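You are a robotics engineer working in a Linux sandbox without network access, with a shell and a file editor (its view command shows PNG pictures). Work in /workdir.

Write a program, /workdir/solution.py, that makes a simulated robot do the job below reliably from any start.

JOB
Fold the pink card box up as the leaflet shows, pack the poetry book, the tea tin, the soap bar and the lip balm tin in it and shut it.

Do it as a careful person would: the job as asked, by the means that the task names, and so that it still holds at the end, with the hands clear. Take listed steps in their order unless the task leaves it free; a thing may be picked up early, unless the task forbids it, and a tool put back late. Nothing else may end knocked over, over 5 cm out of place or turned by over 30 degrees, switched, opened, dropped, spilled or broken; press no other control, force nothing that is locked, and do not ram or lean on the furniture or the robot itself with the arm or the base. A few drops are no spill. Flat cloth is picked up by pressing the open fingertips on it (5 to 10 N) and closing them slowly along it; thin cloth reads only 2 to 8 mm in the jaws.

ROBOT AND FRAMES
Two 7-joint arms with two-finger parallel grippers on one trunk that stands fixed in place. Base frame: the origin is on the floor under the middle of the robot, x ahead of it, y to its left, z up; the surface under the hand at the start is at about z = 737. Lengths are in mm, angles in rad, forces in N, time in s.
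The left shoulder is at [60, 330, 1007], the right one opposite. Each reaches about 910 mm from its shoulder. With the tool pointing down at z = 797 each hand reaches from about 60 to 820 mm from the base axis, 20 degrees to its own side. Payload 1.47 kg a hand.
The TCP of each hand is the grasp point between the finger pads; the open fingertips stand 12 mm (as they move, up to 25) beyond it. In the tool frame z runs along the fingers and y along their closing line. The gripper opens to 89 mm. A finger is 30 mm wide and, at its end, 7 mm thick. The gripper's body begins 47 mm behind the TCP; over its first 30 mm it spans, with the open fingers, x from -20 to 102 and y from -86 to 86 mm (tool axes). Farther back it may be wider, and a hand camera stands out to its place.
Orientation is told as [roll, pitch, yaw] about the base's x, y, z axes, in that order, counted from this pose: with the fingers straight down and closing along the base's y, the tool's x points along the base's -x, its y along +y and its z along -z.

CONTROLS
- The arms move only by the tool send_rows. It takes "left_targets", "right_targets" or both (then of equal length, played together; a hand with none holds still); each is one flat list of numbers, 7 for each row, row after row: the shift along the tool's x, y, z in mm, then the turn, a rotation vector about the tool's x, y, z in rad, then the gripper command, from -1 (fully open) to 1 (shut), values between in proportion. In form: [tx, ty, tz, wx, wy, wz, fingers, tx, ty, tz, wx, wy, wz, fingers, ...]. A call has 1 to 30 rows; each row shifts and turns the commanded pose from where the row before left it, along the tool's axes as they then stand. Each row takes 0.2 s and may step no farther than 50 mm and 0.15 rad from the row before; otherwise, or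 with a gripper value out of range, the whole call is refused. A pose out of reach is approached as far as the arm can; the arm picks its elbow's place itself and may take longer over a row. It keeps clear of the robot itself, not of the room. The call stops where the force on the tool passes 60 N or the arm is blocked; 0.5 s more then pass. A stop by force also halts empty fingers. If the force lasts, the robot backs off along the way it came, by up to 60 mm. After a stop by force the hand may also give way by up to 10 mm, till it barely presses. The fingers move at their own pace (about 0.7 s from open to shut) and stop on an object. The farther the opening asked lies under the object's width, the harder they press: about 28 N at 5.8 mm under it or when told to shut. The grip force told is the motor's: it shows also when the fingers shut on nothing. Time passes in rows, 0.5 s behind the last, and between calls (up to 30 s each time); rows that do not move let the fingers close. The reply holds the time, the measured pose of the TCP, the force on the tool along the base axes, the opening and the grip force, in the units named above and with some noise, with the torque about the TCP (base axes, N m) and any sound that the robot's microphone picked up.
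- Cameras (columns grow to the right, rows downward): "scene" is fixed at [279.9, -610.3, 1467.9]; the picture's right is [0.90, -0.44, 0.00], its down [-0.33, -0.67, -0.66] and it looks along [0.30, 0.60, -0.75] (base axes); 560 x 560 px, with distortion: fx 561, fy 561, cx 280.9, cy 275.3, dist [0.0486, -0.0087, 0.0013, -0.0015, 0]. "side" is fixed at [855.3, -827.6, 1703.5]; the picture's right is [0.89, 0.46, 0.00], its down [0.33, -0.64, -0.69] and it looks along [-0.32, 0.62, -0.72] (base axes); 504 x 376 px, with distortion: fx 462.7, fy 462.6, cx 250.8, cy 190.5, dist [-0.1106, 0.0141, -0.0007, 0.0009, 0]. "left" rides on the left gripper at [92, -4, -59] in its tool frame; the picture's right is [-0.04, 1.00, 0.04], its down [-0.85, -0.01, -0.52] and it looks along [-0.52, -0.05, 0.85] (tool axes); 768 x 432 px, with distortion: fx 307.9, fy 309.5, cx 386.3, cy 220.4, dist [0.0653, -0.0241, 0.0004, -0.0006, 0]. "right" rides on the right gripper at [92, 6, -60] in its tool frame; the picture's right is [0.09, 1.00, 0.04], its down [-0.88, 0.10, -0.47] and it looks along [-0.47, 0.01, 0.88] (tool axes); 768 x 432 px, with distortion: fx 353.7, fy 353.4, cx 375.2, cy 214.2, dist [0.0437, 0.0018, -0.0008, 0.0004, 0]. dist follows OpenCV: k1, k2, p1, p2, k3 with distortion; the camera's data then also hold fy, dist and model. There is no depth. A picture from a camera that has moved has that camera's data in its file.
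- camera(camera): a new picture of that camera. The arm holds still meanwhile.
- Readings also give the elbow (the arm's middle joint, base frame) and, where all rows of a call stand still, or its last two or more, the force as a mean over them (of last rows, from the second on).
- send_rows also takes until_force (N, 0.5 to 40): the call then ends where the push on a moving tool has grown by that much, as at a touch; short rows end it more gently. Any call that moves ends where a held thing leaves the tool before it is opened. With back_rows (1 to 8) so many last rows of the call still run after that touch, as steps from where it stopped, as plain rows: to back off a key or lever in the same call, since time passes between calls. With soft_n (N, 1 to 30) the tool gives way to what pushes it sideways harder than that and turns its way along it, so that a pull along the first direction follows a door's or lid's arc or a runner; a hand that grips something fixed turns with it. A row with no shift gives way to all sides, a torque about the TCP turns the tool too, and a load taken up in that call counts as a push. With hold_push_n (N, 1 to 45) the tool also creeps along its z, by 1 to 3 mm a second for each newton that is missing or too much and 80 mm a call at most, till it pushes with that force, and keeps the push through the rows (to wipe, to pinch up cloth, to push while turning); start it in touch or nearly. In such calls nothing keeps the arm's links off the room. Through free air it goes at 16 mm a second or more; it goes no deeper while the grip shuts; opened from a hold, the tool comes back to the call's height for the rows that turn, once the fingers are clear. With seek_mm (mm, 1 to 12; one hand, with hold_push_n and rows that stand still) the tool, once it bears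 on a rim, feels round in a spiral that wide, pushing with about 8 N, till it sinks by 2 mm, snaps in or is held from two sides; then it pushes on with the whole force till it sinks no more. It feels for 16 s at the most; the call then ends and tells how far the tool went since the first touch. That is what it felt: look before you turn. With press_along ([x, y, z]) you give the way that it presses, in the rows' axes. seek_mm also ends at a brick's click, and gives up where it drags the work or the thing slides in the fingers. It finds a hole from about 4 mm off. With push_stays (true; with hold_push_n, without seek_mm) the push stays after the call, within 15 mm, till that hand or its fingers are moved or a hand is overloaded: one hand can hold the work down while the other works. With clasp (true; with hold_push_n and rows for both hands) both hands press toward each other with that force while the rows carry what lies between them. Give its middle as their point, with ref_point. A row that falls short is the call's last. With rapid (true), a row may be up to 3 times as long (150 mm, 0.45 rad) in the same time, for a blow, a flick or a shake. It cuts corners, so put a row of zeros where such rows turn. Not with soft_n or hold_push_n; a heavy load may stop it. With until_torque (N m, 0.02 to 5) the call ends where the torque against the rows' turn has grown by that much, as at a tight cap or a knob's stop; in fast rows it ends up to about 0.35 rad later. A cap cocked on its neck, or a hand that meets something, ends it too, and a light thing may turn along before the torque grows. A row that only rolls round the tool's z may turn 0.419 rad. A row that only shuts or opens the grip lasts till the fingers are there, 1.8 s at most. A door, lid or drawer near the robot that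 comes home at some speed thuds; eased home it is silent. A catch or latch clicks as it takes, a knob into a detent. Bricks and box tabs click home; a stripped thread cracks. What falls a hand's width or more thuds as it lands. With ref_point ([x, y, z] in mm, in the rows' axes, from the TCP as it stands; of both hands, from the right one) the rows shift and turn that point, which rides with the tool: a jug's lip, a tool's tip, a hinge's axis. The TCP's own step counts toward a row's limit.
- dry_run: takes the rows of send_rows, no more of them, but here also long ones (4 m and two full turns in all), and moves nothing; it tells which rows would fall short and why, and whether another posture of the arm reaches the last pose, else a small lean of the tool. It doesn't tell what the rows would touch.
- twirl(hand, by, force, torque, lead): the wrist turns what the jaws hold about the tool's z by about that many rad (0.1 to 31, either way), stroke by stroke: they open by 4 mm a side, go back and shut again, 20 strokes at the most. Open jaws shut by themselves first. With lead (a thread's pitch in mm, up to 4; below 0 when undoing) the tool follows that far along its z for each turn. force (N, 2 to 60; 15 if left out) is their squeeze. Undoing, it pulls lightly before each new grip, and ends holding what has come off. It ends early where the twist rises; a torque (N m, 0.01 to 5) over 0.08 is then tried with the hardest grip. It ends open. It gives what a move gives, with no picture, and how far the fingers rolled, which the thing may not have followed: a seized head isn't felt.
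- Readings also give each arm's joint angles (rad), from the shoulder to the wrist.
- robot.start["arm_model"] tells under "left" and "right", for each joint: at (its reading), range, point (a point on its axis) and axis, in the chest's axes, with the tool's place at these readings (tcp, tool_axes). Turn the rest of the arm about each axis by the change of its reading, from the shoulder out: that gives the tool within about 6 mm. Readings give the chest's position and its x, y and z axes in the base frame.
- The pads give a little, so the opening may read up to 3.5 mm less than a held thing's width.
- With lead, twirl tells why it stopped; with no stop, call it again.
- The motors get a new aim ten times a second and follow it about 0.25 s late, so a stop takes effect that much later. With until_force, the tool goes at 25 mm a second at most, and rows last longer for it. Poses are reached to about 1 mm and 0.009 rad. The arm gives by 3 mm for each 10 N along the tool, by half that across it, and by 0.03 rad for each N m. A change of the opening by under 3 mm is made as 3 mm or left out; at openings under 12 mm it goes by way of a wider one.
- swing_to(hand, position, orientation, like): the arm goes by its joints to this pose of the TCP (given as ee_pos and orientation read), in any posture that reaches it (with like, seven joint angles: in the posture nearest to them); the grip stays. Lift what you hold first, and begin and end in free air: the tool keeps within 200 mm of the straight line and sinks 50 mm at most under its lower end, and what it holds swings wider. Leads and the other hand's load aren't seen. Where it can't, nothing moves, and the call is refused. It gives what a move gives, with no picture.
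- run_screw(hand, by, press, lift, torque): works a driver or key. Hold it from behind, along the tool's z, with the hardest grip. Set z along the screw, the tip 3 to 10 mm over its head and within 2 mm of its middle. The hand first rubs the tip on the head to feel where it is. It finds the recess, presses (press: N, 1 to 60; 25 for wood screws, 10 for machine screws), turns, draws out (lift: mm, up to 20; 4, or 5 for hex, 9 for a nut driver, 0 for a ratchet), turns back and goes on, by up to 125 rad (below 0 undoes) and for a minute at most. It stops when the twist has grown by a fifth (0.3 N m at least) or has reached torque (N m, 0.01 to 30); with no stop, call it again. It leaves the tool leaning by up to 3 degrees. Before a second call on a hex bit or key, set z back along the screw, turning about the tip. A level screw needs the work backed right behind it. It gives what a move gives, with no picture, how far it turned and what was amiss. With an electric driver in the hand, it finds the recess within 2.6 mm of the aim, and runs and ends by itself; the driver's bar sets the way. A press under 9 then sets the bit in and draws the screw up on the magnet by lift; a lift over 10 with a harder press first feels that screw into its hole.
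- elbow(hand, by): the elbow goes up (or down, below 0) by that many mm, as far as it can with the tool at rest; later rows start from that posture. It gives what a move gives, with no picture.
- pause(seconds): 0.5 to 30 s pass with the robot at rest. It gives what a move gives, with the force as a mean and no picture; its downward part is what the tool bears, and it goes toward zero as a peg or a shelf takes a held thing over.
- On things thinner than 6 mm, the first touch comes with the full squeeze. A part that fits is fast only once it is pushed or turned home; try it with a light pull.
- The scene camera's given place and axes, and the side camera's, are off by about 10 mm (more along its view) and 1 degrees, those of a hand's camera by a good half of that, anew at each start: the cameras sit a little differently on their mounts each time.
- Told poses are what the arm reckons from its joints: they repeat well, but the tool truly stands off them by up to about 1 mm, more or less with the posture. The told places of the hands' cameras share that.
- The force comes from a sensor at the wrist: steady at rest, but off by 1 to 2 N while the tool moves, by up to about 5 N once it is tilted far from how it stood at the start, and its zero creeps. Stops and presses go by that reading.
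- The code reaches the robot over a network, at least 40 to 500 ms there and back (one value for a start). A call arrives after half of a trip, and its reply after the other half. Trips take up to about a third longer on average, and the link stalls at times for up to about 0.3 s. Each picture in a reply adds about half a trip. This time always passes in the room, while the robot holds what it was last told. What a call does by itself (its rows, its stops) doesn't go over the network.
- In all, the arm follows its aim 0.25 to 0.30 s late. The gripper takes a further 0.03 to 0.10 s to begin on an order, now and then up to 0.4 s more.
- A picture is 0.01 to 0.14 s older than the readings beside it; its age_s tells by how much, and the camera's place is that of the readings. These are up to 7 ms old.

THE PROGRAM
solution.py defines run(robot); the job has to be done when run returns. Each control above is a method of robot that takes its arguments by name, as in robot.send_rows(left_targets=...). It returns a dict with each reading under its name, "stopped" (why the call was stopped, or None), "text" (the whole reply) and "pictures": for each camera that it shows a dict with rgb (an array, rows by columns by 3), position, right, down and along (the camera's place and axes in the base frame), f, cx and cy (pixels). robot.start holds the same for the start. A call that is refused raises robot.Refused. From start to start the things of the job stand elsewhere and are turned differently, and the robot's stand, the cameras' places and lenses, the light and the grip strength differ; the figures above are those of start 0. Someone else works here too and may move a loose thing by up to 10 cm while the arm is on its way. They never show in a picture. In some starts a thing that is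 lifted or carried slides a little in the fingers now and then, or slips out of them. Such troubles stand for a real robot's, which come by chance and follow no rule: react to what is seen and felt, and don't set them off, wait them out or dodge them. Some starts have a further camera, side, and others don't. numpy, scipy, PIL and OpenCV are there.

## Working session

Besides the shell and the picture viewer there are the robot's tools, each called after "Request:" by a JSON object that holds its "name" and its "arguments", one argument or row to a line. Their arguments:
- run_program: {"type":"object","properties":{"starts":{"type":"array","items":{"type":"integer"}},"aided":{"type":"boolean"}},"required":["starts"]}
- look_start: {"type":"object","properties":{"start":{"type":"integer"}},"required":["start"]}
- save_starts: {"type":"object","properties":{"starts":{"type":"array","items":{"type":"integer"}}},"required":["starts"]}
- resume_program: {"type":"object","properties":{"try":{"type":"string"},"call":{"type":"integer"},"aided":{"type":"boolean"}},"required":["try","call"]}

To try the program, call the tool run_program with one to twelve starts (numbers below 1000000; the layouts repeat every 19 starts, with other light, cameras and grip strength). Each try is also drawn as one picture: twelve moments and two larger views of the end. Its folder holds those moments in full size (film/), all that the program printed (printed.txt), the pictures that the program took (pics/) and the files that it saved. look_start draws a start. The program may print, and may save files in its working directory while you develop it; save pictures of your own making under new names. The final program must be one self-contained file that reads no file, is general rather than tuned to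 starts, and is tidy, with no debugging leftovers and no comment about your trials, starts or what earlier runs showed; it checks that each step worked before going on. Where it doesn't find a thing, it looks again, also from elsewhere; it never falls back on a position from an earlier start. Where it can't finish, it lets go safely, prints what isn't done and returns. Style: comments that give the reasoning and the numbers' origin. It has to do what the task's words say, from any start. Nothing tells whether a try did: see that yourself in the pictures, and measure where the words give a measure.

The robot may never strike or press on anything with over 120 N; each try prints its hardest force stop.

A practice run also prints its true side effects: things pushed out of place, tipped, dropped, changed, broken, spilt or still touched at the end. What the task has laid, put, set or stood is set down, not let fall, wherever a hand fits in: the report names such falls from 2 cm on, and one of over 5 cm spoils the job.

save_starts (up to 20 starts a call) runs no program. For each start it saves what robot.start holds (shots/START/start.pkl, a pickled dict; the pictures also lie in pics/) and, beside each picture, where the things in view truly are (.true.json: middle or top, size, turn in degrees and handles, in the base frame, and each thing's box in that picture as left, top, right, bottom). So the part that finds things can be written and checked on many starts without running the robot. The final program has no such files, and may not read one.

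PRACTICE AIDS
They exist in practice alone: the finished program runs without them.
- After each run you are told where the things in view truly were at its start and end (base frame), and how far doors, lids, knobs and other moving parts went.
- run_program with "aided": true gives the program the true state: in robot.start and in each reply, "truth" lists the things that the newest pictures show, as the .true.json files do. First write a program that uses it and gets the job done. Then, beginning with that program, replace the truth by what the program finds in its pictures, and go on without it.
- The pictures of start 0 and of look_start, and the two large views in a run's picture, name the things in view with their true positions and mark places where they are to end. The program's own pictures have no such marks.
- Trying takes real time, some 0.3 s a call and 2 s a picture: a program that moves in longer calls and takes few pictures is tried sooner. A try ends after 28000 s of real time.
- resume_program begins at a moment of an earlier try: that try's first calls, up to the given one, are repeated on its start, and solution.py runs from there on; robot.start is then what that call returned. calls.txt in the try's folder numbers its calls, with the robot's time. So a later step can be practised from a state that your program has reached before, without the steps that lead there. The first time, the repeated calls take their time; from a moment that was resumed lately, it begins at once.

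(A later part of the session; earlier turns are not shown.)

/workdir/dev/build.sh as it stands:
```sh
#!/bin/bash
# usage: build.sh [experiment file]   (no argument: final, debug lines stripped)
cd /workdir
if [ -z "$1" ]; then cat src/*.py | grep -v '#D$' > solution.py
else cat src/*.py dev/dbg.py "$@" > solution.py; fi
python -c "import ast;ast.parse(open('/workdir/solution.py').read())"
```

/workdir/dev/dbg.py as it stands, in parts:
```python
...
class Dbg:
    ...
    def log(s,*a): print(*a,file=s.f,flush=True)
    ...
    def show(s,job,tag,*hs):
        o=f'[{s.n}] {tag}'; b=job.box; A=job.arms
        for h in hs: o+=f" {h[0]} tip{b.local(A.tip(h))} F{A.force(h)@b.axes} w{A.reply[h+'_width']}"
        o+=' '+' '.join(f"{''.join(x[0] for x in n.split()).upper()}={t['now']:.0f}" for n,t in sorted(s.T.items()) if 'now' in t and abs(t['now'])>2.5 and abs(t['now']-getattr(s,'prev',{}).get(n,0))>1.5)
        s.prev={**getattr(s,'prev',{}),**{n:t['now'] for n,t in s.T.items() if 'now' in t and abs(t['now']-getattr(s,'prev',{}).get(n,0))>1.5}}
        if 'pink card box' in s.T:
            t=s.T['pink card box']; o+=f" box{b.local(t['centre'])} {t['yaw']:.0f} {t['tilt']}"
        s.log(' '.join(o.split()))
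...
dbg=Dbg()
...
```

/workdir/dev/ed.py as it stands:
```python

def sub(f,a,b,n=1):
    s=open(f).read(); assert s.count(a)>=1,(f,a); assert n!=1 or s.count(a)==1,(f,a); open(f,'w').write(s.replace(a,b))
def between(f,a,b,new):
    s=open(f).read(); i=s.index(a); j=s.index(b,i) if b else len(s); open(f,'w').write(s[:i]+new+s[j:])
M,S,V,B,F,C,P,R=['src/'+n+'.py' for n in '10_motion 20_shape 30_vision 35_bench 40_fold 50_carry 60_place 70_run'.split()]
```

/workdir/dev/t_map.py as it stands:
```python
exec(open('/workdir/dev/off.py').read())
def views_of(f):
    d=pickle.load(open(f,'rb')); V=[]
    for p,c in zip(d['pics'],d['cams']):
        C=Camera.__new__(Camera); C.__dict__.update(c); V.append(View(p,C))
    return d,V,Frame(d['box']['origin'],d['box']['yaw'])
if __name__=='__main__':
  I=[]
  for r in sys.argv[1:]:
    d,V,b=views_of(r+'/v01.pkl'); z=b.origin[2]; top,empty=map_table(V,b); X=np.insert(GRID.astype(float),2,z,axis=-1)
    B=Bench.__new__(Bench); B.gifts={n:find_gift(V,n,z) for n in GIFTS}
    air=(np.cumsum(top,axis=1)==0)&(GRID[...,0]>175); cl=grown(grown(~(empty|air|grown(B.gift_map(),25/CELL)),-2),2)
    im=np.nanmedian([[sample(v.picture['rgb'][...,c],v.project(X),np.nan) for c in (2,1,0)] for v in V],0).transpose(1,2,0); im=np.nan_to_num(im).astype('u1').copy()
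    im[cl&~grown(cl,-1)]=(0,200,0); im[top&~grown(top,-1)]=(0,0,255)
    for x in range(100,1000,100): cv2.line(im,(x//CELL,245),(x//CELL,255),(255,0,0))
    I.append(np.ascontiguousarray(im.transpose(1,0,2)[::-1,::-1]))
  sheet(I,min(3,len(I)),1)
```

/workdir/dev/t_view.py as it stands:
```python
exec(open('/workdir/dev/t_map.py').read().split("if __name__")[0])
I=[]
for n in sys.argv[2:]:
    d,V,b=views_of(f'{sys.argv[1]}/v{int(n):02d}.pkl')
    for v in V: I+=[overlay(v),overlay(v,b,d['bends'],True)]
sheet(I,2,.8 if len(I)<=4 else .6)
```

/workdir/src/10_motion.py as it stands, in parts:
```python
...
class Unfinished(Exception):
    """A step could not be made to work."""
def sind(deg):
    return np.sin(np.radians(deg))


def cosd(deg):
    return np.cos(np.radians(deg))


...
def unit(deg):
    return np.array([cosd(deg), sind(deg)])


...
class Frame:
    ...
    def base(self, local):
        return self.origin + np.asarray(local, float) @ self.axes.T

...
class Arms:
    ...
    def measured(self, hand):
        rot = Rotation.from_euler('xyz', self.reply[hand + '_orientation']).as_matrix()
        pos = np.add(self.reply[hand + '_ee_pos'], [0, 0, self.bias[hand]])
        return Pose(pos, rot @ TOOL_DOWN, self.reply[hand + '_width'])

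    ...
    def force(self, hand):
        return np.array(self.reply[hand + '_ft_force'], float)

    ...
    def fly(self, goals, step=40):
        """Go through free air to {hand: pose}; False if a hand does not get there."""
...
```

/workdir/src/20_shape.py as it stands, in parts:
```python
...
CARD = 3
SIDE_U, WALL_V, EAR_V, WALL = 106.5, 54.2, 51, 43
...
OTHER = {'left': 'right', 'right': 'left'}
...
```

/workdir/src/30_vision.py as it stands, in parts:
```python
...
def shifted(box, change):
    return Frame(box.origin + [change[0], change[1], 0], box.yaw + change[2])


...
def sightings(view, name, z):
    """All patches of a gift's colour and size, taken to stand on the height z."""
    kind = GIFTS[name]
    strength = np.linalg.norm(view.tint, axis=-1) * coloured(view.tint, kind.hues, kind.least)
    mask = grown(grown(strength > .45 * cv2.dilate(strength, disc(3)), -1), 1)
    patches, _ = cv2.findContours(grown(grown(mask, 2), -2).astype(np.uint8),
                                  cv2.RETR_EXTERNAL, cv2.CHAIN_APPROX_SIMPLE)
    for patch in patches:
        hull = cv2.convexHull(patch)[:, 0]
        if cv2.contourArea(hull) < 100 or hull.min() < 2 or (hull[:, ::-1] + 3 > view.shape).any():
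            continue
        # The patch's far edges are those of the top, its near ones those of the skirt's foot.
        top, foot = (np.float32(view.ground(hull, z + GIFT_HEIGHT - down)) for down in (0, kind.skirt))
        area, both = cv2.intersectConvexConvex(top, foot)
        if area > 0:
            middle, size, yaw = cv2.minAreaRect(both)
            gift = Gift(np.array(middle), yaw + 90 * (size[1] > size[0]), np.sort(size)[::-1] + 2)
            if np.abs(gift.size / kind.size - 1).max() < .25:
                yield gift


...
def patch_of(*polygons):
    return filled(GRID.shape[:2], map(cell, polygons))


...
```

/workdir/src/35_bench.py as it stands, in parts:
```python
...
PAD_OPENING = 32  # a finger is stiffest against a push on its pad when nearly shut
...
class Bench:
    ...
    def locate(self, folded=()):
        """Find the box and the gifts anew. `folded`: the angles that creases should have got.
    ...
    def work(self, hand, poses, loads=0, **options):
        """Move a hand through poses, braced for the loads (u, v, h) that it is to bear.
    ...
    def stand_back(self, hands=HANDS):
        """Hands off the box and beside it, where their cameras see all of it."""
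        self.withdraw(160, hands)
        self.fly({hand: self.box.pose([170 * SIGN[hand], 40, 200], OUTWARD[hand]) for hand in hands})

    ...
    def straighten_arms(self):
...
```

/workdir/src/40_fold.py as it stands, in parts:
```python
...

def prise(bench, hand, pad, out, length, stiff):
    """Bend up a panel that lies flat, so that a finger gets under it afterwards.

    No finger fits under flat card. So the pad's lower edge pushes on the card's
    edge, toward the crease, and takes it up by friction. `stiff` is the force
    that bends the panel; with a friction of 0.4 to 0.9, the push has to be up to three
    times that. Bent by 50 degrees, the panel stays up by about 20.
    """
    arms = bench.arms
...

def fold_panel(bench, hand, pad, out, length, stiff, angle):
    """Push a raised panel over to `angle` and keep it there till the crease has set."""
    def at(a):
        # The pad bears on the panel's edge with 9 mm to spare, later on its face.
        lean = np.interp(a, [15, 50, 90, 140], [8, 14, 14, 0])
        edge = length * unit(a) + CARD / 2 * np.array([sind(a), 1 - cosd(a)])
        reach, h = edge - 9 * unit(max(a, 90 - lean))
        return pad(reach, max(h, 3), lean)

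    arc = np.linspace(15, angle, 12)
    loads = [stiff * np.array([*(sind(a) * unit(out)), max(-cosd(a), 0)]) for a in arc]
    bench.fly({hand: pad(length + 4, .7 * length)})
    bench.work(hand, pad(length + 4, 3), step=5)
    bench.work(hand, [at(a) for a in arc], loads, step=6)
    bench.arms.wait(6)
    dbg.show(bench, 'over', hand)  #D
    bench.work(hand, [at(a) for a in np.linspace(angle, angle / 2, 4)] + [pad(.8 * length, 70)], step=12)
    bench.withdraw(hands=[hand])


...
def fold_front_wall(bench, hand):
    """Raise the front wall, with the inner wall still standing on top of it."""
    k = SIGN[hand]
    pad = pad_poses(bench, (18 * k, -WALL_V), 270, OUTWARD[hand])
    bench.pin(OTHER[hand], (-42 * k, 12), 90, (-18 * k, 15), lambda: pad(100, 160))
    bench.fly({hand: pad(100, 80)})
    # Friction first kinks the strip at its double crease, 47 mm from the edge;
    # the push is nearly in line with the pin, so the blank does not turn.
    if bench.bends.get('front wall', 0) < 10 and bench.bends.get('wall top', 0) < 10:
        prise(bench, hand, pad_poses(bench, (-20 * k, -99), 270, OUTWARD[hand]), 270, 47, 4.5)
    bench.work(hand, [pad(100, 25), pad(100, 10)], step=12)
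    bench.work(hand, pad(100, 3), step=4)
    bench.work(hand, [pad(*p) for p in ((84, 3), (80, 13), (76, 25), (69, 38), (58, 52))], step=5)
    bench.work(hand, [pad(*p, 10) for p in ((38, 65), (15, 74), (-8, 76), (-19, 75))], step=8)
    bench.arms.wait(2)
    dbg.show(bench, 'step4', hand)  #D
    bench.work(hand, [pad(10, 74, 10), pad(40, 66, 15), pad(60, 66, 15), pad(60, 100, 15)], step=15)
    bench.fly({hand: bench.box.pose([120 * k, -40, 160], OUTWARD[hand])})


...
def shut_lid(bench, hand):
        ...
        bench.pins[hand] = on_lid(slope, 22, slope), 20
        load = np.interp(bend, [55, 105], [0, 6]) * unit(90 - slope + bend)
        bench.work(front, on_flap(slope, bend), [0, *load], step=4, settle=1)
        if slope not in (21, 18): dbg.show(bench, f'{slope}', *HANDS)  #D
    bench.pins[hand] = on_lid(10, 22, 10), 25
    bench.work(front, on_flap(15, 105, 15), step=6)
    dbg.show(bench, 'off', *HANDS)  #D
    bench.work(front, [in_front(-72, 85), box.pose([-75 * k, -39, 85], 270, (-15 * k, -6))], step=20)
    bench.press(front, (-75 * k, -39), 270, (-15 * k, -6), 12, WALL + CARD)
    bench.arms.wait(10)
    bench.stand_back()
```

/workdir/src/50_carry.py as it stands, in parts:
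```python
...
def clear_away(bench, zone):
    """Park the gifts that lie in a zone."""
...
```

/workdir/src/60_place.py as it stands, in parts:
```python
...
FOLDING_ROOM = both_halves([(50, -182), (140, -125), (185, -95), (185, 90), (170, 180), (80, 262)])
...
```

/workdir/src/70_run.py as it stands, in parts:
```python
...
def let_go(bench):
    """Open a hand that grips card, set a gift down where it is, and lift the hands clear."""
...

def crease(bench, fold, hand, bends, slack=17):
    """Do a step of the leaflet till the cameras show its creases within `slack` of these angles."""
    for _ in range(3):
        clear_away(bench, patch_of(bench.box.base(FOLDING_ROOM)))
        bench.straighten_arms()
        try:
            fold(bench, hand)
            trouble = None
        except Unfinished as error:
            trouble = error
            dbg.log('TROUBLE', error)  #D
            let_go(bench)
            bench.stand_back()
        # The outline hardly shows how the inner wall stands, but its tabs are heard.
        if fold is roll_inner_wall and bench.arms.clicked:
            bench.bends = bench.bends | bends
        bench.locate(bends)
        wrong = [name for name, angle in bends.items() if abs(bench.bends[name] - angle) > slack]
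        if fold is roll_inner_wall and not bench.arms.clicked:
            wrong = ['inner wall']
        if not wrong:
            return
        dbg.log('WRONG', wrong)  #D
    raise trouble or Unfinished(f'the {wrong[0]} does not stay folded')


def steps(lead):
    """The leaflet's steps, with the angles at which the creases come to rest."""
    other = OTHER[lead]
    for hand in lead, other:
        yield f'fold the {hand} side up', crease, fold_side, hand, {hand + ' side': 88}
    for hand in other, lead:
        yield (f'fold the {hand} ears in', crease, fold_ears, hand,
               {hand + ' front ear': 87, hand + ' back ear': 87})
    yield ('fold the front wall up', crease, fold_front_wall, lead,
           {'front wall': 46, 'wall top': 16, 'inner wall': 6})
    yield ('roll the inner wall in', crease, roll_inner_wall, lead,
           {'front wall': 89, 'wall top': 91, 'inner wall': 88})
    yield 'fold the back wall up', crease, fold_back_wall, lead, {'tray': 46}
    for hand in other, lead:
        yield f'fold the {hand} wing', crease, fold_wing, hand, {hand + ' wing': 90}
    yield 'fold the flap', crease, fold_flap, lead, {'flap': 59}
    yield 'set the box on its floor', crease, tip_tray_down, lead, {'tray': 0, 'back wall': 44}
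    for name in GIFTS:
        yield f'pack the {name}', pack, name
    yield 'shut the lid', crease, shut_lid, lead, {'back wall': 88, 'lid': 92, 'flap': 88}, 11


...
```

```bash
cd /workdir && sed -n '/fold the front wall up/,/roll the inner/p' runs/059_start1085/log.txt | cut -c1-170; echo; sed -n '/shut the lid/,$p' runs/059_start1084/log.txt | cut -c1-230
```

```text
== [191] 426s fold the front wall up
[194] in l tip[ 20.6 -136.5 0.8] F[ -2.3 -24.4 12.2] w36.4 LBE=88 box[-0.8 0.3 1. ] -83 0
   off 8.0
[195] lifted l tip[ 18.7 -107.8 37.3] F[ 0.6 -0.3 0. ] w32.0 box[-0.9 3.3 1. ] -83 0
[198] in l tip[ 18.9 -133. 0.4] F[ -4.2 -21. 11.1] w36.0 box[-0.9 3.3 1. ] -83 0
   off 4.6
[199] lifted l tip[ 17.7 -106.7 36.7] F[0.8 0.1 0.2] w32.4 box[-1. 6.3 1. ] -83 0
[202] in l tip[ 18. -129.7 -0.5] F[ -3.2 -18.2 9.6] w36.0 box[-1. 6.3 1. ] -83 0
   off 1.3
[203] lifted l tip[ 17.9 -105.6 36. ] F[ 0.8 -0.2 0.2] w32.4 box[-0.2 6.6 1. ] -83 0
  fly miss {'left': 2.3}
[208] in l tip[ 19.1 -128. 1.1] F[ 0.4 -13.9 2.5] w35.2 box[-0.2 6.6 1. ] -83 0
   off -0.5
[209] lifted l tip[ 18.8 -106.7 37.4] F[ 0.9 -0.1 0.4] w32.4 box[-0.2 6.1 1. ] -83 0
TROUBLE a panel does not come up from the table
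  fly miss {'left': 2.0}
[217] seen v26 1.00 err[-0.8 -0.9] 0.0
WRONG ['front wall', 'wall top']
[221] press r tip[43. 11.5 6.3] F[-0.3 1. 23.4] w0.0 box[0.8 0.9 1. ] -83 0
[222] seen v27 0.99 err[-1.8 -0.4] 0.1
[225] in l tip[ 19.7 -133.8 1. ] F[ 0.5 -18.5 5.9] w35.6 box[ 1.6 -0.6 1. ] -83 0
   off 5.1
[226] lifted l tip[ 18.7 -107.5 38.9] F[ 0.6 -0.1 0.4] w32.0 box[1.6 3.4 1. ] -83 0
[229] in l tip[ 18.6 -130.4 1.2] F[ -2.2 -15.9 6.4] w34.8 box[1.5 2.4 1. ] -83 0
   off 1.4
[230] lifted l tip[ 17.6 -106.3 38.4] F[ 0.9 -0. 0.1] w32.0 box[1.5 3.8 1. ] -83 0
[233] in l tip[ 18.3 -129.3 0.2] F[ 0.2 -15.5 4.7] w34.8 box[1.4 2.8 1. ] -83 0
   off 0.6
[234] lifted l tip[ 17.9 -105.1 37.2] F[0.6 0.1 0.4] w32.0 box[1.4 3.4 1. ] -83 0
  fly miss {'left': 1.6}
[239] in l tip[ 18.8 -128.5 0.5] F[ -1.3 -15.3 4.7] w34.4 box[1.4 3.4 1. ] -83 0
   off -0.5
[240] lifted l tip[ 18.6 -105.7 36.5] F[0.4 0.2 0.4] w32.0 box[1.3 1.8 1. ] -83 0
TROUBLE a panel does not come up from the table
  fly miss {'right': 2.2}
[248] seen v28 1.00 err[-0.3 -0.5] 0.1
WRONG ['front wall', 'wall top']
[252] press r tip[42. 11.2 6.4] F[-0.4 0.6 23.7] w0.0 box[0.3 0.5 1. ] -83 0
[253] seen v29 0.99 err[-0.1 0.2] 0.5
[256] in l tip[ 19.7 -131.5 0.7] F[ -0.6 -15.1 5.6] w34.4 box[ 0.1 -0.2 1. ] -83 0
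   off 2.3
[257] lifted l tip[ 19.2 -107. 38.2] F[ 0.5 -0.5 0. ] w32.0 box[-0. 1.1 1. ] -83 0
[260] in l tip[ 19. -129.2 0.5] F[ -1.4 -14.3 3.3] w34.4 box[-0. 1.1 1. ] -83 0
   off 0.2
[261] lifted l tip[ 18.2 -106. 37.6] F[ 0.4 -0.3 0.2] w32.0 box[1. 1.2 1. ] -83 0
[264] in l tip[ 18.7 -129.1 -0.2] F[ -1.4 -17.6 5.2] w35.2 box[0.8 0.2 1. ] -83 0
   off 0.5
[265] lifted l tip[ 18.4 -111.5 36.8] F[ -1.9 -13.3 7.2] w34.4 IW=18 WT=30 box[0.8 0.7 1. ] -83 0
[271] step4 l tip[-16.7 -16.8 79.4] F[-0.1 -1.1 3.3] w32.4 FW=84 IW=13 box[1.1 2.7 1. ] -83 0
  fly miss {'left': 2.0}
[276] seen v30 1.00 err[-1.1 0.1] -0.3
== [276] 638s roll the inner wall in

== [441] 1085s shut the lid
  fly miss {'left': 2.0}
[448] press l tip[-20.9 -67. 40.6] F[ 0.1 1.9 21. ] w0.0 box[-0.2 -1.5 1.5] -92 0
[450] up l tip[-20.9 -69.4 40.4] F[-1. -2.5 24.2] w0.0 r tip[ 30.2 47.5 119.2] F[ 0.5 1.3 -0.3] w0.0 BW=91 L=11 box[ 0.8 -1.5 3.5] -92 3
[452] pinned r tip[30.6 47.5 48.2] F[ 0.5 -0.5 18.6] w0.0 L=60 RBE=91 box[ 0.8 -1.5 1.5] -92 0
[454] stop l tip[-19.9 -71.6 13.4] F[-0.1 0.9 -2. ] w0.0 r tip[30.8 47. 47.4] F[ 0.8 -1.2 16.8] w0.0 L=71 box[ 0.8 -1.5 1.5] -92 0
[455] free l tip[-19.7 -89.1 76.4] F[-0.2 0.7 -2.2] w0.0 r tip[30.8 46.9 47.3] F[ 0.4 0.6 16. ] w0.0 box[ 0.8 -1.5 1.5] -92 0
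[456] 20 l tip[-19.5 -76.9 60.7] F[-0.1 0.7 -2.4] w0.0 r tip[30.7 46.9 47.4] F[-0.8 -0.5 16.9] w0.0 box[ 0.8 -1.5 1.5] -92 0
[457] 23 l tip[-20.4 -69.9 61.9] F[ 0.6 -1.1 -1.7] w0.0 r tip[30.9 47.6 47.5] F[ 0.6 0.8 18.6] w0.0 L=68 LF=70 box[ 0.8 -1.5 1.5] -92 0
[458] 25 l tip[-20. -62.3 62.8] F[-0.9 -3.1 -2. ] w0.0 r tip[30.7 47.4 47.8] F[-0.3 3.4 17.2] w0.0 L=65 LF=91 box[ 0.8 -1.5 1.5] -92 0
[459] 24 l tip[-19.9 -53.9 60.9] F[-0.3 -4.3 -2. ] w0.0 r tip[30.7 47.3 47.8] F[ 0.5 5.5 16.5] w0.0 LF=112 box[ 0.8 -1.5 1.5] -92 0
[462] 15 l tip[-20.1 -56.3 46.4] F[-1.2 -3.6 -2.1] w0.0 r tip[30.9 46.3 47. ] F[ 1. 4.5 17.7] w0.0 L=73 box[ 0.8 -1.5 1.5] -92 0
[463] off l tip[-19.8 -73. 46.9] F[-0.5 0.9 -1.9] w0.0 r tip[30.9 47.3 46.3] F[-0.7 1.6 19.6] w0.0 L=81 LF=96 box[ 0.8 -1.5 1.5] -92 0
[466] press l tip[-75.5 -41.3 47.3] F[0.3 2.2 5.8] w0.0 BW=88 L=92 LF=88 box[ 0.8 -1.5 1.5] -92 0
TROUBLE the card is not where the hand presses
  fly miss {'right': 1.7}
  fly miss {'right': 1.6}
[477] seen v47 0.98 err[-0.2 0.9] -0.1 lid=103/91
WRONG ['lid']
  fly miss {'left': 2.2}
[484] press l tip[-20.7 -67.2 40.2] F[-0.8 0.9 20.8] w0.0 box[ 0.2 -0.9 1.5] -93 0
[486] up l tip[-20.7 -67.2 40.2] F[-0.6 0.9 20.6] w0.0 r tip[ 30.8 47. 118.6] F[ 0.5 -0.8 -0.3] w0.0 box[ 0.2 -0.9 1.5] -93 0
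[488] pinned r tip[31.4 49.1 48.6] F[ 1.3 1. 16.6] w0.0 box[ 0.2 -0.9 1.5] -93 0
[490] stop l tip[-19.4 -71.3 14. ] F[-0. 0.5 -1.8] w0.0 r tip[31.1 48.7 47.2] F[ 1.3 -0.2 14.5] w0.0 L=90 box[ 0.2 -0.9 1.5] -93 0
[491] free l tip[-19.7 -88.7 77.3] F[-0.1 0.6 -2.5] w0.0 r tip[31.1 48.7 47.2] F[ 1.2 0.5 14.8] w0.0 box[ 0.2 -0.9 1.5] -93 0
[492] 20 l tip[-19.7 -77.5 61.7] F[ 0.1 0.7 -2.2] w0.0 r tip[31.1 48.7 47.4] F[ 1.4 0.7 15.5] w0.0 box[ 0.2 -0.9 1.5] -93 0
[493] 23 l tip[-19.3 -69.1 62.8] F[-0.2 0.8 -2. ] w0.0 r tip[31.1 48.6 47.7] F[ 1.4 1.5 16.4] w0.0 box[ 0.2 -0.9 1.5] -93 0
[494] 25 l tip[-20. -60.6 64.4] F[ 0.1 0.6 -2.2] w0.0 r tip[31.1 47.8 48. ] F[ 1.1 1.2 16.9] w0.0 LF=90 box[ 0.2 -0.9 1.5] -93 0
[495] 24 l tip[-19.2 -51.5 63.5] F[-0. 0.5 -2.3] w0.0 r tip[31. 47.5 47.9] F[ 2.6 2.1 18.4] w0.0 box[ 0.2 -0.9 1.5] -93 0
[498] 15 l tip[-19. -55.1 48.6] F[-0. 0.9 -1.4] w0.0 r tip[30.7 45.7 46.8] F[ 1.5 1.9 18. ] w0.0 L=88 box[-0.8 -2. 1.5] -93 0
[499] off l tip[-19.4 -74.2 47.1] F[-0.4 0.7 -2.2] w0.0 r tip[30.7 47.5 46.3] F[ 0. -1. 20.4] w0.0 box[-0.8 -2. 1.5] -93 0
[502] press l tip[-75.4 -41.6 47.1] F[-0.2 0.9 4.6] w0.0 L=93 LF=86 box[-0.8 -2. 1.5] -93 0
TROUBLE the card is not where the hand presses
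  fly miss {'left': 2.0}
[511] seen v48 0.97 err[-0.2 1.1] 0.1
STATE BW=87 FW=89 IW=86 LBE=89 LFE=90 LLW=92 LS=91 L=93 LF=87 RBE=89 RFE=90 RLW=91 RS=90 WT=93
```

```bash
cd /workdir && cat > dev/prise.py <<'EOF'
import sys,glob,re
for pre in sys.argv[1:]:
  for d in sorted(glob.glob(f'/workdir/runs/{pre}*')):
    o={}; step=None
    for l in open(d+'/log.txt'):
        if l.startswith('=='): step=''.join(w[0] for w in l.split()[5:])
        if l.strip().startswith('off '): o.setdefault(step,[]).append(l.split()[1])
    print(d.split('/')[-1],int(d.split('start')[-1])%19,' '.join(f"{k}:{','.join(v)}" for k,v in o.items()))
EOF
python dev/prise.py 051 057 059; python dev/t_map.py runs/059_start1085
```

```text
051_start1058 13 lsu:-1.0 rsu:-0.7 fwu:-1.5
051_start1059 14 lsu:-1.0,-0.4 rsu:-0.8 fwu:-1.6,-0.9 rw:-1.1,0.0 lw:-0.9 f:-0.3,-0.2
051_start1060 15 lsu:-0.8 rsu:-0.5 fwu:-1.7 rw:-0.5 lw:-0.7 f:-1.1
051_start1061 16 rsu:-0.2 lsu:-1.4 fwu:-1.4 lw:-1.2 rw:-0.3 f:-0.7
051_start1062 17 lsu:-1.9 rsu:-0.3 fwu:-1.3
051_start1063 18 lsu:-1.3 rsu:-0.7 fwu:-0.7 rw:-0.6 lw:-1.1 f:-1.1
057_start1064 0 rsu:-0.1 lsu:-1.6 fwu:-1.1 lw:-1.7 rw:0.6 f:-1.0
057_start1067 3 lsu:-4.5,1.7 rsu:-1.0 fwu:-7.6,-9.4,-6.6,-7.7,-7.3,-9.2
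057_start1071 7 rsu:-1.1 lsu:-1.4 fwu:-1.5 lw:-1.2 rw:-0.5 f:-0.2
057_start1072 8 lsu:-0.7 rsu:-1.6 fwu:-1.3 rw:-1.0 lw:-0.6 f:-0.3
057_start1076 12 lsu:-0.3 rsu:-0.4 fwu:-0.9 rw:-0.2 lw:-0.8 f:-1.1
057_start1077 13 lsu:-0.9 rsu:-0.4 fwu:-0.9 rw:-0.5 lw:-0.9 f:-1.0
057_start1078 14 lsu:-0.8 rsu:-0.9 fwu:-1.9 rw:-0.7 lw:-0.9 f:-0.8
057_start1081 17 lsu:-0.4 rsu:-0.4 fwu:-1.6 rw:-0.3 lw:-0.5 f:-0.4
059_start1084 1 rsu:-0.4 lsu:-0.9 fwu:-1.4 lw:-0.8 rw:-0.4 f:-0.4
059_start1085 2 lsu:-1.1 rsu:-1.0 fwu:8.0,4.6,1.3,-0.5,5.1,1.4,0.6,-0.5,2.3,0.2,0.5 rw:-0.4 lw:-0.7 f:-0.7
059_start1086 3 
059_start1089 6 lsu:-0.8 rsu:-1.1 fwu:-0.9 rw:-0.8 lw:-0.9 f:-1.8
059_start1091 8 lsu:-0.9 rsu:-0.8 fwu:-0.9 rw:-0.4 lw:-0.8 f:-0.5
059_start1095 12 lsu:-1.6 rsu:-0.3 fwu:-0.9 rw:-0.4 lw:-1.5 f:-0.9
059_start1097 14 lsu:-1.8 rsu:-0.5 fwu:-1.2 rw:-0.4 lw:-1.9 f:-0.9
059_start1101 18 lsu:-0.3,0.4 rsu:-0.6,1.0 fwu:-0.8,-0.3 rw:-0.0 lw:-1.3 f:-1.5,-1.2/workdir/dev/t_map.py:13: RuntimeWarning: All-NaN slice encountered
  im=np.nanmedian([[sample(v.picture['rgb'][...,c],v.project(X),np.nan) for c in (2,1,0)] for v in V],0).transpose(1,2,0); im=np.nan_to_num(im).astype('u1').copy()
```

View /workdir/runs/059_start1085/film.png

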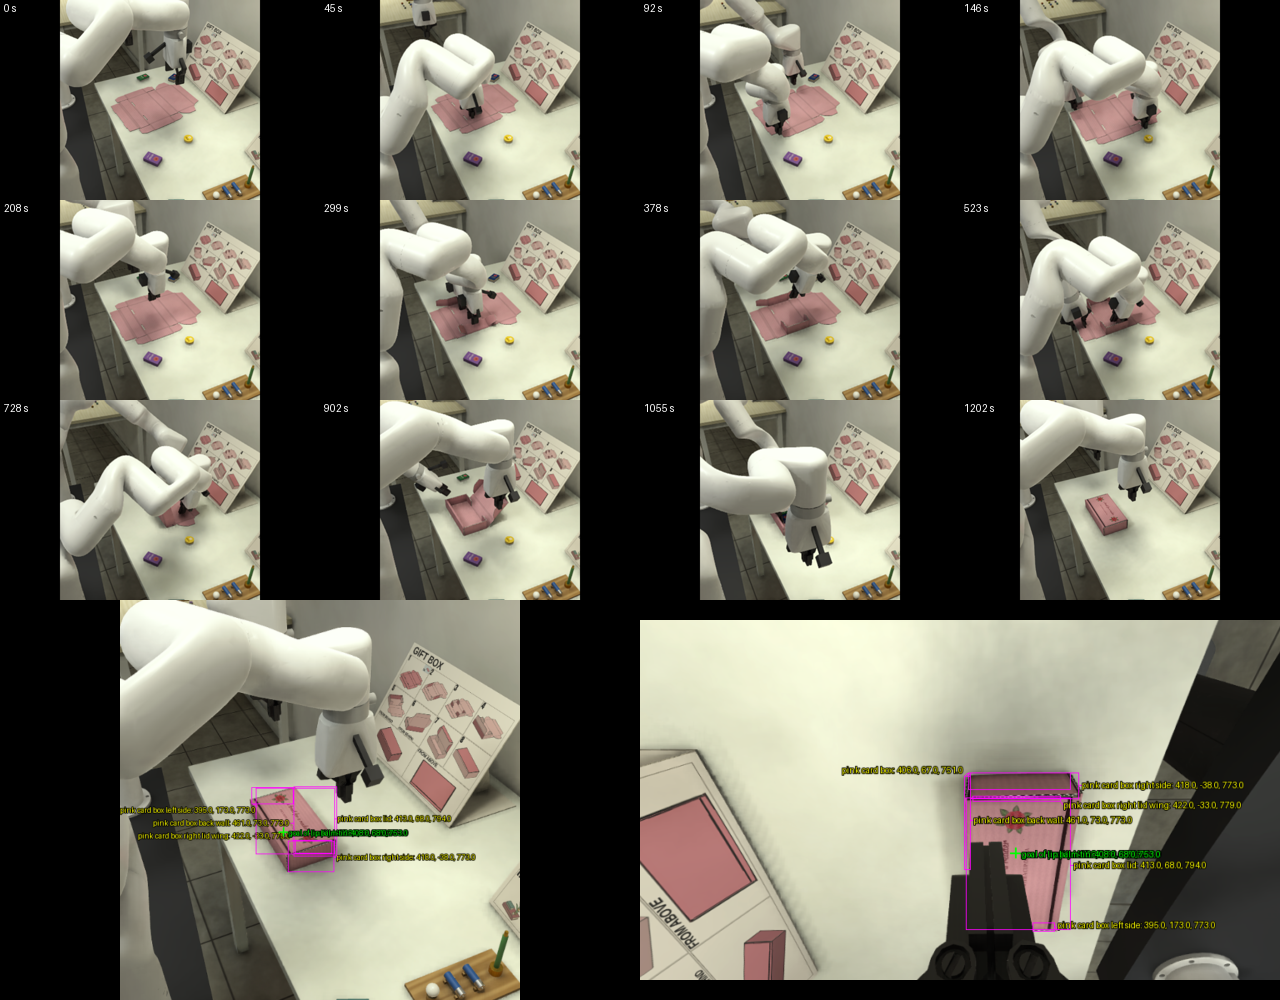

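```bash
cd /workdir && sed -n '/fold the front wall up/,/roll the inner/p' runs/059_start1101/log.txt | cut -c1-170; echo; sed -n '/pack the tea tin/,/pack the poetry/p' runs/059_start1091/log.txt | cut -c1-200; sed -n '/pack the lip/,/shut the/p' runs/059_start1095/log.txt | cut -c1-200; grep "front wall up" runs/057_start1067/log.txt
```

```text
== [211] 478s fold the front wall up
  fly miss {'left': 1.6}
[216] in l tip[ 18.8 -128.5 0.6] F[-0.6 -7.5 1.6] w33.4 LBE=89 box[-0.3 -0.8 1.5] -84 0
   off -0.8
  [217] TEXT stopped in row 3 (left hand): the held thing left the tool; the commanded pose is now the measured one
[219] lifted l tip[ 20. -114.4 37.5] F[ -0.1 -12.7 5. ] w35.3 FW=6 IW=15 WT=20 box[-1. 1.4 1.5] -84 0
[225] step4 l tip[-18.4 -19.2 77.2] F[0.2 0.1 0.4] w31.9 WT=5 box[-0.5 6.4 1.5] -85 0
[228] seen v29 1.00 err[-0.2 0.5] -0.2
WRONG ['front wall']
[231] in l tip[ 19.8 -128.8 0.3] F[-0.1 -8.8 2.5] w33.8 box[ 0.1 -1.5 1.5] -85 0
   off -0.3
  [232] TEXT stopped in row 4 (left hand): the held thing left the tool; the commanded pose is now the measured one
[234] lifted l tip[ 19.4 -110.8 38.7] F[ 0.9 -6.6 1.6] w33.4 FW=15 IW=12 WT=20 box[-0.7 0.2 1.5] -85 0
[240] step4 l tip[-18.4 -19.6 78.3] F[-0.7 -3.2 1.2] w32.7 FW=91 IW=6 LFE=90 RFE=90 WT=15 box[-0.2 6.2 1.5] -87 0
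[243] seen v30 1.00 err[0.3 1.2] 0.5 front wall=43/49 wall top=14/8
== [243] 556s roll the inner wall in

== [390] 849s pack the tea tin
pick tea tin right 14 20 [ 758.  -145.7]
  fly miss {'right': 1.8}
[396] gift tea tin h0 v44 [215.1 323.3] 10 [63.8 39.3] true[215.4 324.7 9.3] 10 [62.0, 38.0] 0
[399] gripped 39.3 r tip[214.6 324.5 8.1] F[0.3 0.1 0. ] w38.0 box[ 0.6 -0.8 1.3] -86 0
park tea tin [ 723. -159.] 0.3029867160219055
[402] lowered -0.1 r tip[226.5 291.5 7.9] F[ 0.5 -0.1 0. ] w38.0 box[ 0.6 -0.8 1.3] -86 0
[408] seen v45 1.00 err[-0.3 1.1] 0.0
pick tea tin right 104 0 [ 723. -159.]
[412] gift tea tin h0 v46 [227. 291.5] 10 [63.7 37.8] true[226.7 291.5 9.3] 10 [62.0, 38.0] 0
[415] gripped 63.7 r tip[226.9 291. 1.4] F[ 0.4 -0.1 0.1] w0.0 box[ 0.3 -1.1 1.3] -86 0
pick tea tin right 104 0 [ 725.  -159.3]
  fly miss {'right': 2.2}
[423] gift tea tin h0 v47 [182.8 364.4] 11 [62.8 38.7] true[182.7 362.8 9.3] 11 [62.0, 38.0] 0
pick tea tin right 15 20 [ 794.6 -110. ]
[428] gift tea tin h0 v48 [182.6 361.6] 11 [63.8 39.4] true[182.7 362.8 9.3] 11 [62.0, 38.0] 0
[431] gripped 39.4 r tip[182.2 362.3 8.9] F[0.4 0.1 0. ] w38.0 box[ 0.3 -1.1 1.3] -86 0
park tea tin [ 717. -138.] 0.519905329599851
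[434] lowered 0.9 r tip[204.7 286.7 8.9] F[0. 0.2 0.1] w38.0 box[ 0.3 -1.1 1.3] -86 0
[440] seen v49 1.00 err[-0.8 1.1] 0.0
pick tea tin right 105 0 [ 717. -138.]
[444] gift tea tin h0 v50 [206.1 287.4] 11 [63.8 37.8] true[205.8 287.1 9.3] 11 [62.0, 38.0] 0
[447] gripped 63.8 r tip[206.1 286.2 4.9] F[ 0.5 -0. 0.2] w62.5 box[ 0.8 -1.1 1.3] -86 0
  fly miss {'right': 2.0}
[454] lowered 0.9 r tip[-24.3 6.4 7.6] F[ 0.4 -0.2 0.4] w62.5 box[ 0.8 -1.1 1.3] -86 0
[458] gift tea tin h0 v51 [-23.4 6.4] 0 [63.6 37.2] true[-24.7 6.7 12.3] -0 [62.0, 38.0] 0
  fly miss {'right': 1.5}
[464] seen v52 1.00 err[-0.6 1.2] -0.1
== [464] 993s pack the poetry book
== [400] 941s pack the lip balm tin
pick lip balm tin right 15 20 [ 808.6 -105.7]
[404] gift lip balm tin h0 v46 true[211.9 356.2 8.4] -51 [38.0, 38.0] 0
[406] gift lip balm tin h0 v47 [208.3 352.5] 42 [40. 31.4] true[211.9 356.2 8.4] -51 [38.0, 38.0] 0
[409] gripped 31.4 r tip[208.4 352.5 9. ] F[ 0.4 -1.4 0.5] w37.3 box[ 0.6 -1.5 1.4] -86 0
park lip balm tin [ 714. -129.] 0.8092371275390633
[412] lowered 0.5 r tip[227.1 260.8 9. ] F[ 0.6 -1.4 0.5] w37.3 box[ 0.6 -1.5 1.4] -86 0
[418] seen v48 0.99 err[-0.4 1.6] 0.2
pick lip balm tin right 376 0 [ 717.8 -127.7]
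[422] gift lip balm tin h0 v49 [226.3 263.2] 17 [39.2 38.9] true[227. 264.4 8.4] -53 [38.0, 38.0] 0
  fly miss {'right': 1.8}
[427] gripped 38.9 r tip[226.2 263.5 5.1] F[ 0.5 -1.4 0.6] w38.0 box[ 0.4 -1.6 1.4] -86 0
  fly miss {'right': 1.6}
[434] lowered 1.0 r tip[66.3 2.2 7.9] F[ 0.5 -1.4 1.1] w38.0 box[ 0.4 -1.6 1.4] -86 0
[438] gift lip balm tin h0 v50 [67.4 1.8] 6 [39.3 38.5] true[65.9 2.3 11.4] 25 [38.0, 38.0] 0
[442] seen v51 1.00 err[-0.7 1.3] 0.1
== [442] 1030s shut the lid
== [193] 431s fold the front wall up
```

```bash
cd /workdir && for d in runs/057_* runs/059_*; do sed -n '/fold the front wall up/,/roll the inner/p' $d/log.txt | grep "lifted\|step4" | tail -2 | sed 's/.*tip\[[^]]*\]//; s/ -[0-9]* 0$//' | tr '\n' ' ' | cut -c1-200; echo; done; python dev/t_view.py runs/059_start1095 46 47
```

```text
 F[ 0.4 -10.6 4.8] w34.3 IW=16 WT=30 box[1.8 0.2 1.8]  F[ 1.3 -0.9 2.8] w32.5 FW=80 IW=12 RS=86 WT=39 box[1.8 2.2 1.8] 

 F[0.4 0.1 0.6] w31.9 box[ 0.8 -4.6 -1.6]  F[0.3 0.3 0.8] w31.9 box[ 0.8 -9.6 -1.6] 

 F[ -0.4 -11.3 5.9] w34.0 IW=15 WT=36 box[ 0.2 -2.7 1. ]  F[ 1.1 -2.1 3. ] w32.1 FW=83 IW=10 box[ 0. -0.7 1. ] 

 F[ -0.7 -10.2 4.9] w33.4 IW=15 WT=34 box[-0.8 -0.8 1.1]  F[-1.7 -1.5 3.2] w31.9 FW=77 IW=9 WT=49 box[-0.7 0.2 1.1] 

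 F[ -3. -10.7 6.5] w34.0 IW=17 WT=37 box[ 1. -1. 1.6]  F[-0.3 -1.3 3.3] w31.5 FW=88 IW=10 LFE=89 RFE=89 WT=28 box[1.3 1. 1.6] 

 F[-0.4 -9.2 4.5] w34.0 IW=15 WT=40 box[ 0.4 -1.3 0.1]  F[ 2.2 -1.5 1.6] w32.4 FW=86 IW=7 RFE=89 WT=35 box[-0.6 -1.2 0.1] 

 F[ -0.6 -11.4 7.4] w34.1 IW=16 WT=35 box[-0.6 -1.1 1.1]  F[-1.6 -1. 3.2] w31.9 FW=81 IW=11 LS=85 WT=40 box[-0.5 0.9 1.1] 

 F[-1.3 -9.5 4.6] w33.7 IW=15 WT=38 box[-0.1 -1.3 2.1]  F[-0.9 -1.8 2.8] w31.9 FW=83 IW=10 box[1. 1.6 2.1] 

 F[ 1.4 -11. 5. ] w33.9 IW=15 WT=34 box[ 0.5 -1. 1.5]  F[ 1.5 -1.5 3.1] w31.8 FW=82 IW=11 box[0.3 2. 1.5] 

 F[ -1.9 -13.3 7.2] w34.4 IW=18 WT=30 box[0.8 0.7 1. ]  F[-0.1 -1.1 3.3] w32.4 FW=84 IW=13 box[1.1 2.7 1. ] 


 F[-2.1 -9.6 3.8] w34.5 FW=3 IW=15 WT=35 box[-0.9 -0.9 1.4]  F[-0. -1.6 2.1] w32.4 FW=85 IW=8 RFE=89 WT=33 box[-0.9 0.1 1.4] 

 F[ -1.2 -10.3 4.4] w34.8 IW=15 WT=35 box[ 0.1 -0.3 1.3]  F[-0.6 -1.1 2.2] w32.5 FW=78 IW=9 WT=46 box[ 0.1 -0.3 1.3] 

 F[ -1. -10. 5.8] w34.3 IW=15 WT=37 box[ 0.4 -1.1 1.4]  F[-1.7 -0.9 3.1] w32.3 FW=78 IW=10 WT=43 box[0.7 1.9 1.4] 

 F[ 0.4 -11.1 6.1] w34.0 IW=16 WT=35 box[ 0.4 -1.7 1.1]  F[-1. -1.1 3.5] w31.9 FW=84 IW=11 box[0.4 0.3 1.1] 

 F[ 0.9 -6.6 1.6] w33.4 FW=15 IW=12 WT=20 box[-0.7 0.2 1.5]  F[-0.7 -3.2 1.2] w32.7 FW=91 IW=6 LFE=90 RFE=90 WT=15 box[-0.2 6.2 1.5] 
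```

View /tmp/v.png

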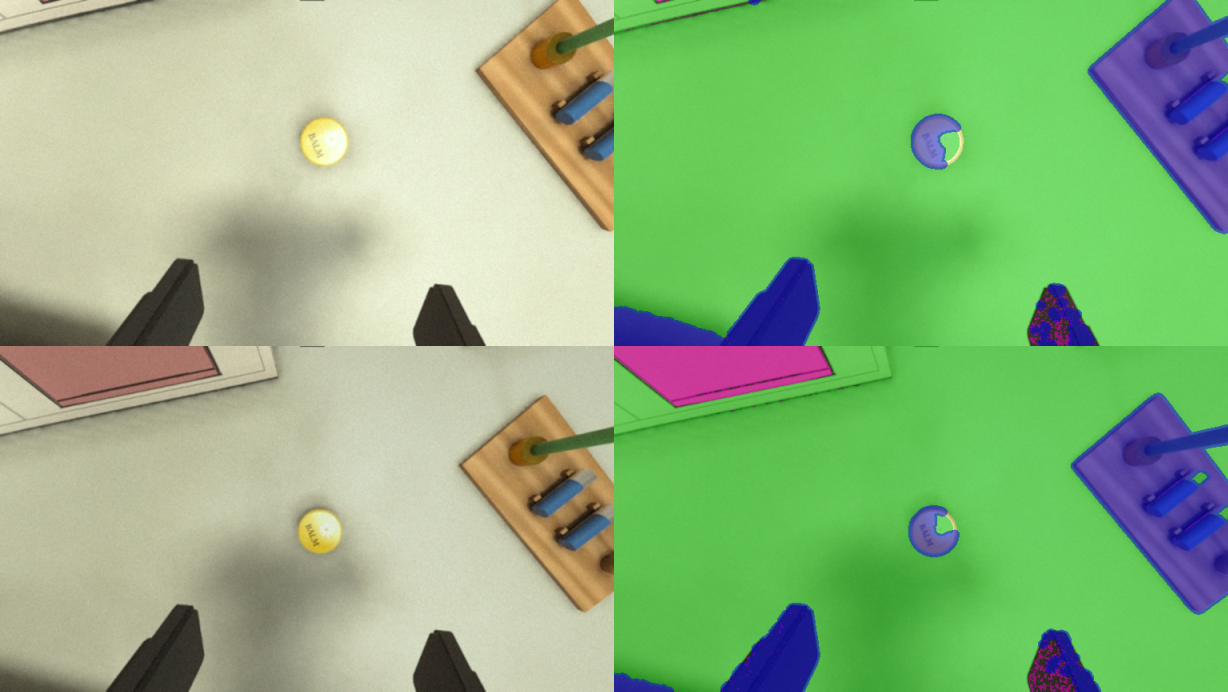

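```bash
cd /workdir && python - <<'EOF'
exec(open('/workdir/dev/ed.py').read())
sub(V,'''            middle, size, yaw = cv2.minAreaRect(both)
''','''            middle, size, yaw = cv2.minAreaRect(both)
            if name == 'lip balm tin' and min(size) > 21:  # glare may wash out one side of it
                middle, radius = cv2.minEnclosingCircle(both)
                size = 2 * [2 * radius - 1]
''')
between(F,'def prise(','def fold_panel','''def prise(bench, hand, pad, out, length, stiff, angle=50):
    """Bend up a panel that lies flat, so that a finger gets under it afterwards.

    No finger fits under flat card. So the pad's lower edge pushes on the card's
    edge, toward the crease, and takes it up by friction. `stiff` is the force
    that bends the panel; with a friction of 0.4 to 0.9, the push has to be up to three
    times that. Bent by 50 degrees, the panel stays up by about 20.
    """
    arms, seen, pin = bench.arms, bench.box, bench.pins[OTHER[hand]]
    way, up = np.array([*unit(out), 0]), np.array([0, 0, 1])
    arc = np.array([2, 4, 6, 9, 12, 16, 22, *range(30, angle + 1, 10)])
    radial = np.outer(cosd(arc), way) + np.outer(sind(arc), up)
    rising = np.outer(-sind(arc), way) + np.outer(cosd(arc), up)
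    h = 0  # at which the pad comes in
    for push, down in (stiff + 8, 5), (stiff + 11, 5), (stiff + 14, 8), (stiff + 14, 5):
        # The pin holds by friction on both faces of the card, 0.4 together at the least.
        # Past about 45 N, its arm gives so far that it counts as blocked.
        bench.pins[OTHER[hand]] = pin[0], np.clip(push / .36, pin[1], 41)
        bench.box = seen
        bench.fly({hand: pad(length + 7, 12)})
        unloaded = arms.force(hand)
        bench.work(hand, [pad(length + 7, h), pad(length, h), pad(length, min(h, 0))],
                   [down * up, down * up + 2 * way, down * up + push * way], step=3, settle=1)
        dbg.show(bench, 'in', hand)  #D
        # The pad now tells where the edge is, better than the camera did.
        outward, felt = seen.axes @ way, arms.measured(hand)
        off = (felt.pos - pad(length, 0).pos) @ outward + (felt.width - PAD_OPENING) / 2
        dbg.log('   off', round(off, 1))  #D
        bench.box = shifted(seen, np.clip(off, -4, 1) * outward)
        bench.work(hand, [pad(length * cosd(a), 1 + min(h, 0) + length * sind(a)) for a in arc],
                   push * radial - stiff * np.minimum(arc / 16, 1)[:, None] * rising,
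                   step=2.5, settle=1)
        dbg.show(bench, 'lifted', hand)  #D
        held = np.linalg.norm(arms.force(hand) - unloaded) > .7 * stiff
        bench.pins[OTHER[hand]] = pin
        bench.work(hand, pad(length + 4, length * sind(angle)), step=8)
        if held:
            return
        if off > 0:  # the pad may have caught on the table's own edge
            h = 2.5
        elif off < -4 and felt.pos[2] < pad(length, h - 1).pos[2]:  # it met neither card nor table
            h -= 2.5
    raise Unfinished('a panel does not come up from the table')


''')
sub(F,'270, 47, 4.5)','270, 47, 4.5, 60)')
sub(F,"(-15 * k, -6), 12, WALL + CARD)","(-15 * k, -6), 12, WALL)")
between(R,'def crease(','def steps','''def crease(bench, fold, hand, bends, slack=17):
    """Do a step of the leaflet till its creases fall short of these angles by `slack` at most."""
    ways = {name: np.sign(angle - bench.bends.get(name, 0)) for name, angle in bends.items()}
    for _ in range(3):
        clear_away(bench, patch_of(bench.box.base(FOLDING_ROOM)))
        bench.straighten_arms()
        try:
            fold(bench, hand)
            trouble = None
        except Unfinished as error:
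            trouble = error
            dbg.log('TROUBLE', error)  #D
            let_go(bench)
            bench.stand_back()
        # The outline hardly shows how the inner wall stands, but its tabs are heard.
        if fold is roll_inner_wall and bench.arms.clicked:
            bench.bends = bench.bends | bends
        bench.locate(bends)
        wrong = [name for name in bends if ways[name] * (bends[name] - bench.bends[name]) > slack]
        if fold is roll_inner_wall and not bench.arms.clicked:
            wrong = ['inner wall']
        if not wrong:
            return
        dbg.log('WRONG', wrong)  #D
    raise trouble or Unfinished(f'the {wrong[0]} does not stay folded')


''')
EOF
python dev/mkresume.py runs/059_start1085/m191.pkl "front wall up" "roll" && dev/build.sh dev/resume.py
```

```text
(no output)
```

Request:
{"name": "resume_program", "arguments": {
  "try": "059_start1085",
  "call": 191,
  "aided": true
}}

```text
start 1085: the program ran to its end; ended at 642 s after 89 calls; force stops 0; side effects: none; picture: runs/062_start1085/film.png
truly, at the start (base frame, mm): pink card box middle [437.0, 129.0, 751.0], turned -78.0 degrees; poetry book middle [642.0, 313.0, 758.0], turned -55.0 degrees; pink card box inside top [439.0, 129.0, 753.0], turned -78.0 degrees; tea tin middle [487.0, 374.0, 759.0], turned -73.0 degrees; soap bar middle [357.0, -180.0, 759.0], turned -139.0 degrees; lip balm tin middle [524.0, -132.0, 758.0], turned -84.0 degrees; pink card box right side middle [464.0, 4.0, 751.0], turned to 0.0 degrees (shut 90.0, open 0.0); pink card box right back ear middle [537.0, 19.0, 751.0], turned to 0.0 degrees (shut 90.0, open 0.0); pink card box right front ear middle [387.0, -12.0, 751.0], turned to -0.0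 degrees (shut 90.0, open 0.0); pink card box left side middle [411.0, 255.0, 751.0], turned to 0.0 degrees (shut 90.0, open 0.0); pink card box left front ear middle [335.0, 238.0, 751.0], turned to -0.0 degrees (shut 90.0, open 0.0); pink card box left back ear middle [484.0, 270.0, 751.0], turned to 0.0 degrees (shut 90.0, open 0.0); pink card box right lid wing middle [607.0, 45.0, 751.0], turned to 0.0 degrees (shut 90.0, open 0.0); pink card box front wall middle [363.0, 113.0, 751.0], turned to -0.0 degrees (shut 90.0, open 0.0); pink card box wall top middle [339.0, 108.0, 751.0], turned to -0.0 degrees (shut 90.0, open 0.0); pink card box back wall middle [511.0, 145.0, 751.0], turned to -0.0 degrees (shut 90.0, open 0.0)
truly, at the end (base frame, mm): pink card box middle [409.0, 70.0, 751.0], turned -83.0 degrees; poetry book middle [642.0, 313.0, 758.0], turned -55.0 degrees; pink card box inside top [411.0, 70.0, 753.0], turned -83.0 degrees; tea tin middle [487.0, 374.0, 759.0], turned -73.0 degrees; soap bar middle [357.0, -180.0, 759.0], turned -139.0 degrees; lip balm tin middle [525.0, -141.0, 758.0], turned -85.0 degrees; pink card box left side middle [397.0, 176.0, 773.0], turned to 90.5 degrees (shut 90.0, open 0.0); pink card box right side middle [422.0, -35.0, 773.0], turned to 90.5 degrees (shut 90.0, open 0.0); pink card box right back ear middle [470.0, -5.0, 772.0], turned to 87.6 degrees (shut 90.0, open 0.0); pink card box left back ear middle [451.0, 157.0, 772.0], turned to 87.6 degrees (shut 90.0, open 0.0); pink card box left front ear middle [350.0, 143.0, 773.0], turned to 89.6 degrees (shut 90.0, open 0.0); pink card box right front ear middle [368.0, -14.0, 773.0], turned to 89.6 degrees (shut 90.0, open 0.0); pink card box right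 lid wing middle [570.0, -29.0, 752.0], turned to 0.1 degrees (shut 90.0, open 0.0); pink card box left lid wing middle [543.0, 204.0, 752.0], turned to 0.1 degrees (shut 90.0, open 0.0); pink card box wall top middle [359.0, 64.0, 794.0], turned to 95.1 degrees (shut 90.0, open 0.0); pink card box inner wall middle [362.0, 65.0, 773.0], turned to 83.9 degrees (shut 90.0, open 0.0)
truly, parts that move: pink card box right side turns from 90 (shut) to 0 (open) degrees: 0 at the start, 0 to 152.6 on the way, 90.5 at the end; pink card box right back ear turns from 90 (shut) to 0 (open) degrees: 0 at the start, -52.1 to 152.9 on the way, 87.6 at the end; pink card box right front ear turns from 90 (shut) to 0 (open) degrees: -0 at the start, -52.1 to 152.9 on the way, 89.6 at the end; pink card box left side turns from 90 (shut) to 0 (open) degrees: 0 at the start, 0 to 152.9 on the way, 90.5 at the end; pink card box left front ear turns from 90 (shut) to 0 (open) degrees: -0 at the start, -53.4 to 154.4 on the way, 89.6 at the end; pink card box left back ear turns from 90 (shut) to 0 (open) degrees: 0 at the start, -53.3 to 152.8 on the way, 87.6 at the end; pink card box right lid wing turns from 90 (shut) to 0 (open) degrees: 0 at the start, 0 to 0.1 on the way, 0.1 at the end; pink card box front wall turns from 90 (shut) to 0 (open) degrees: -0 at the start, -0.1 to 90.7 on the way, 89.4 at the end
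```

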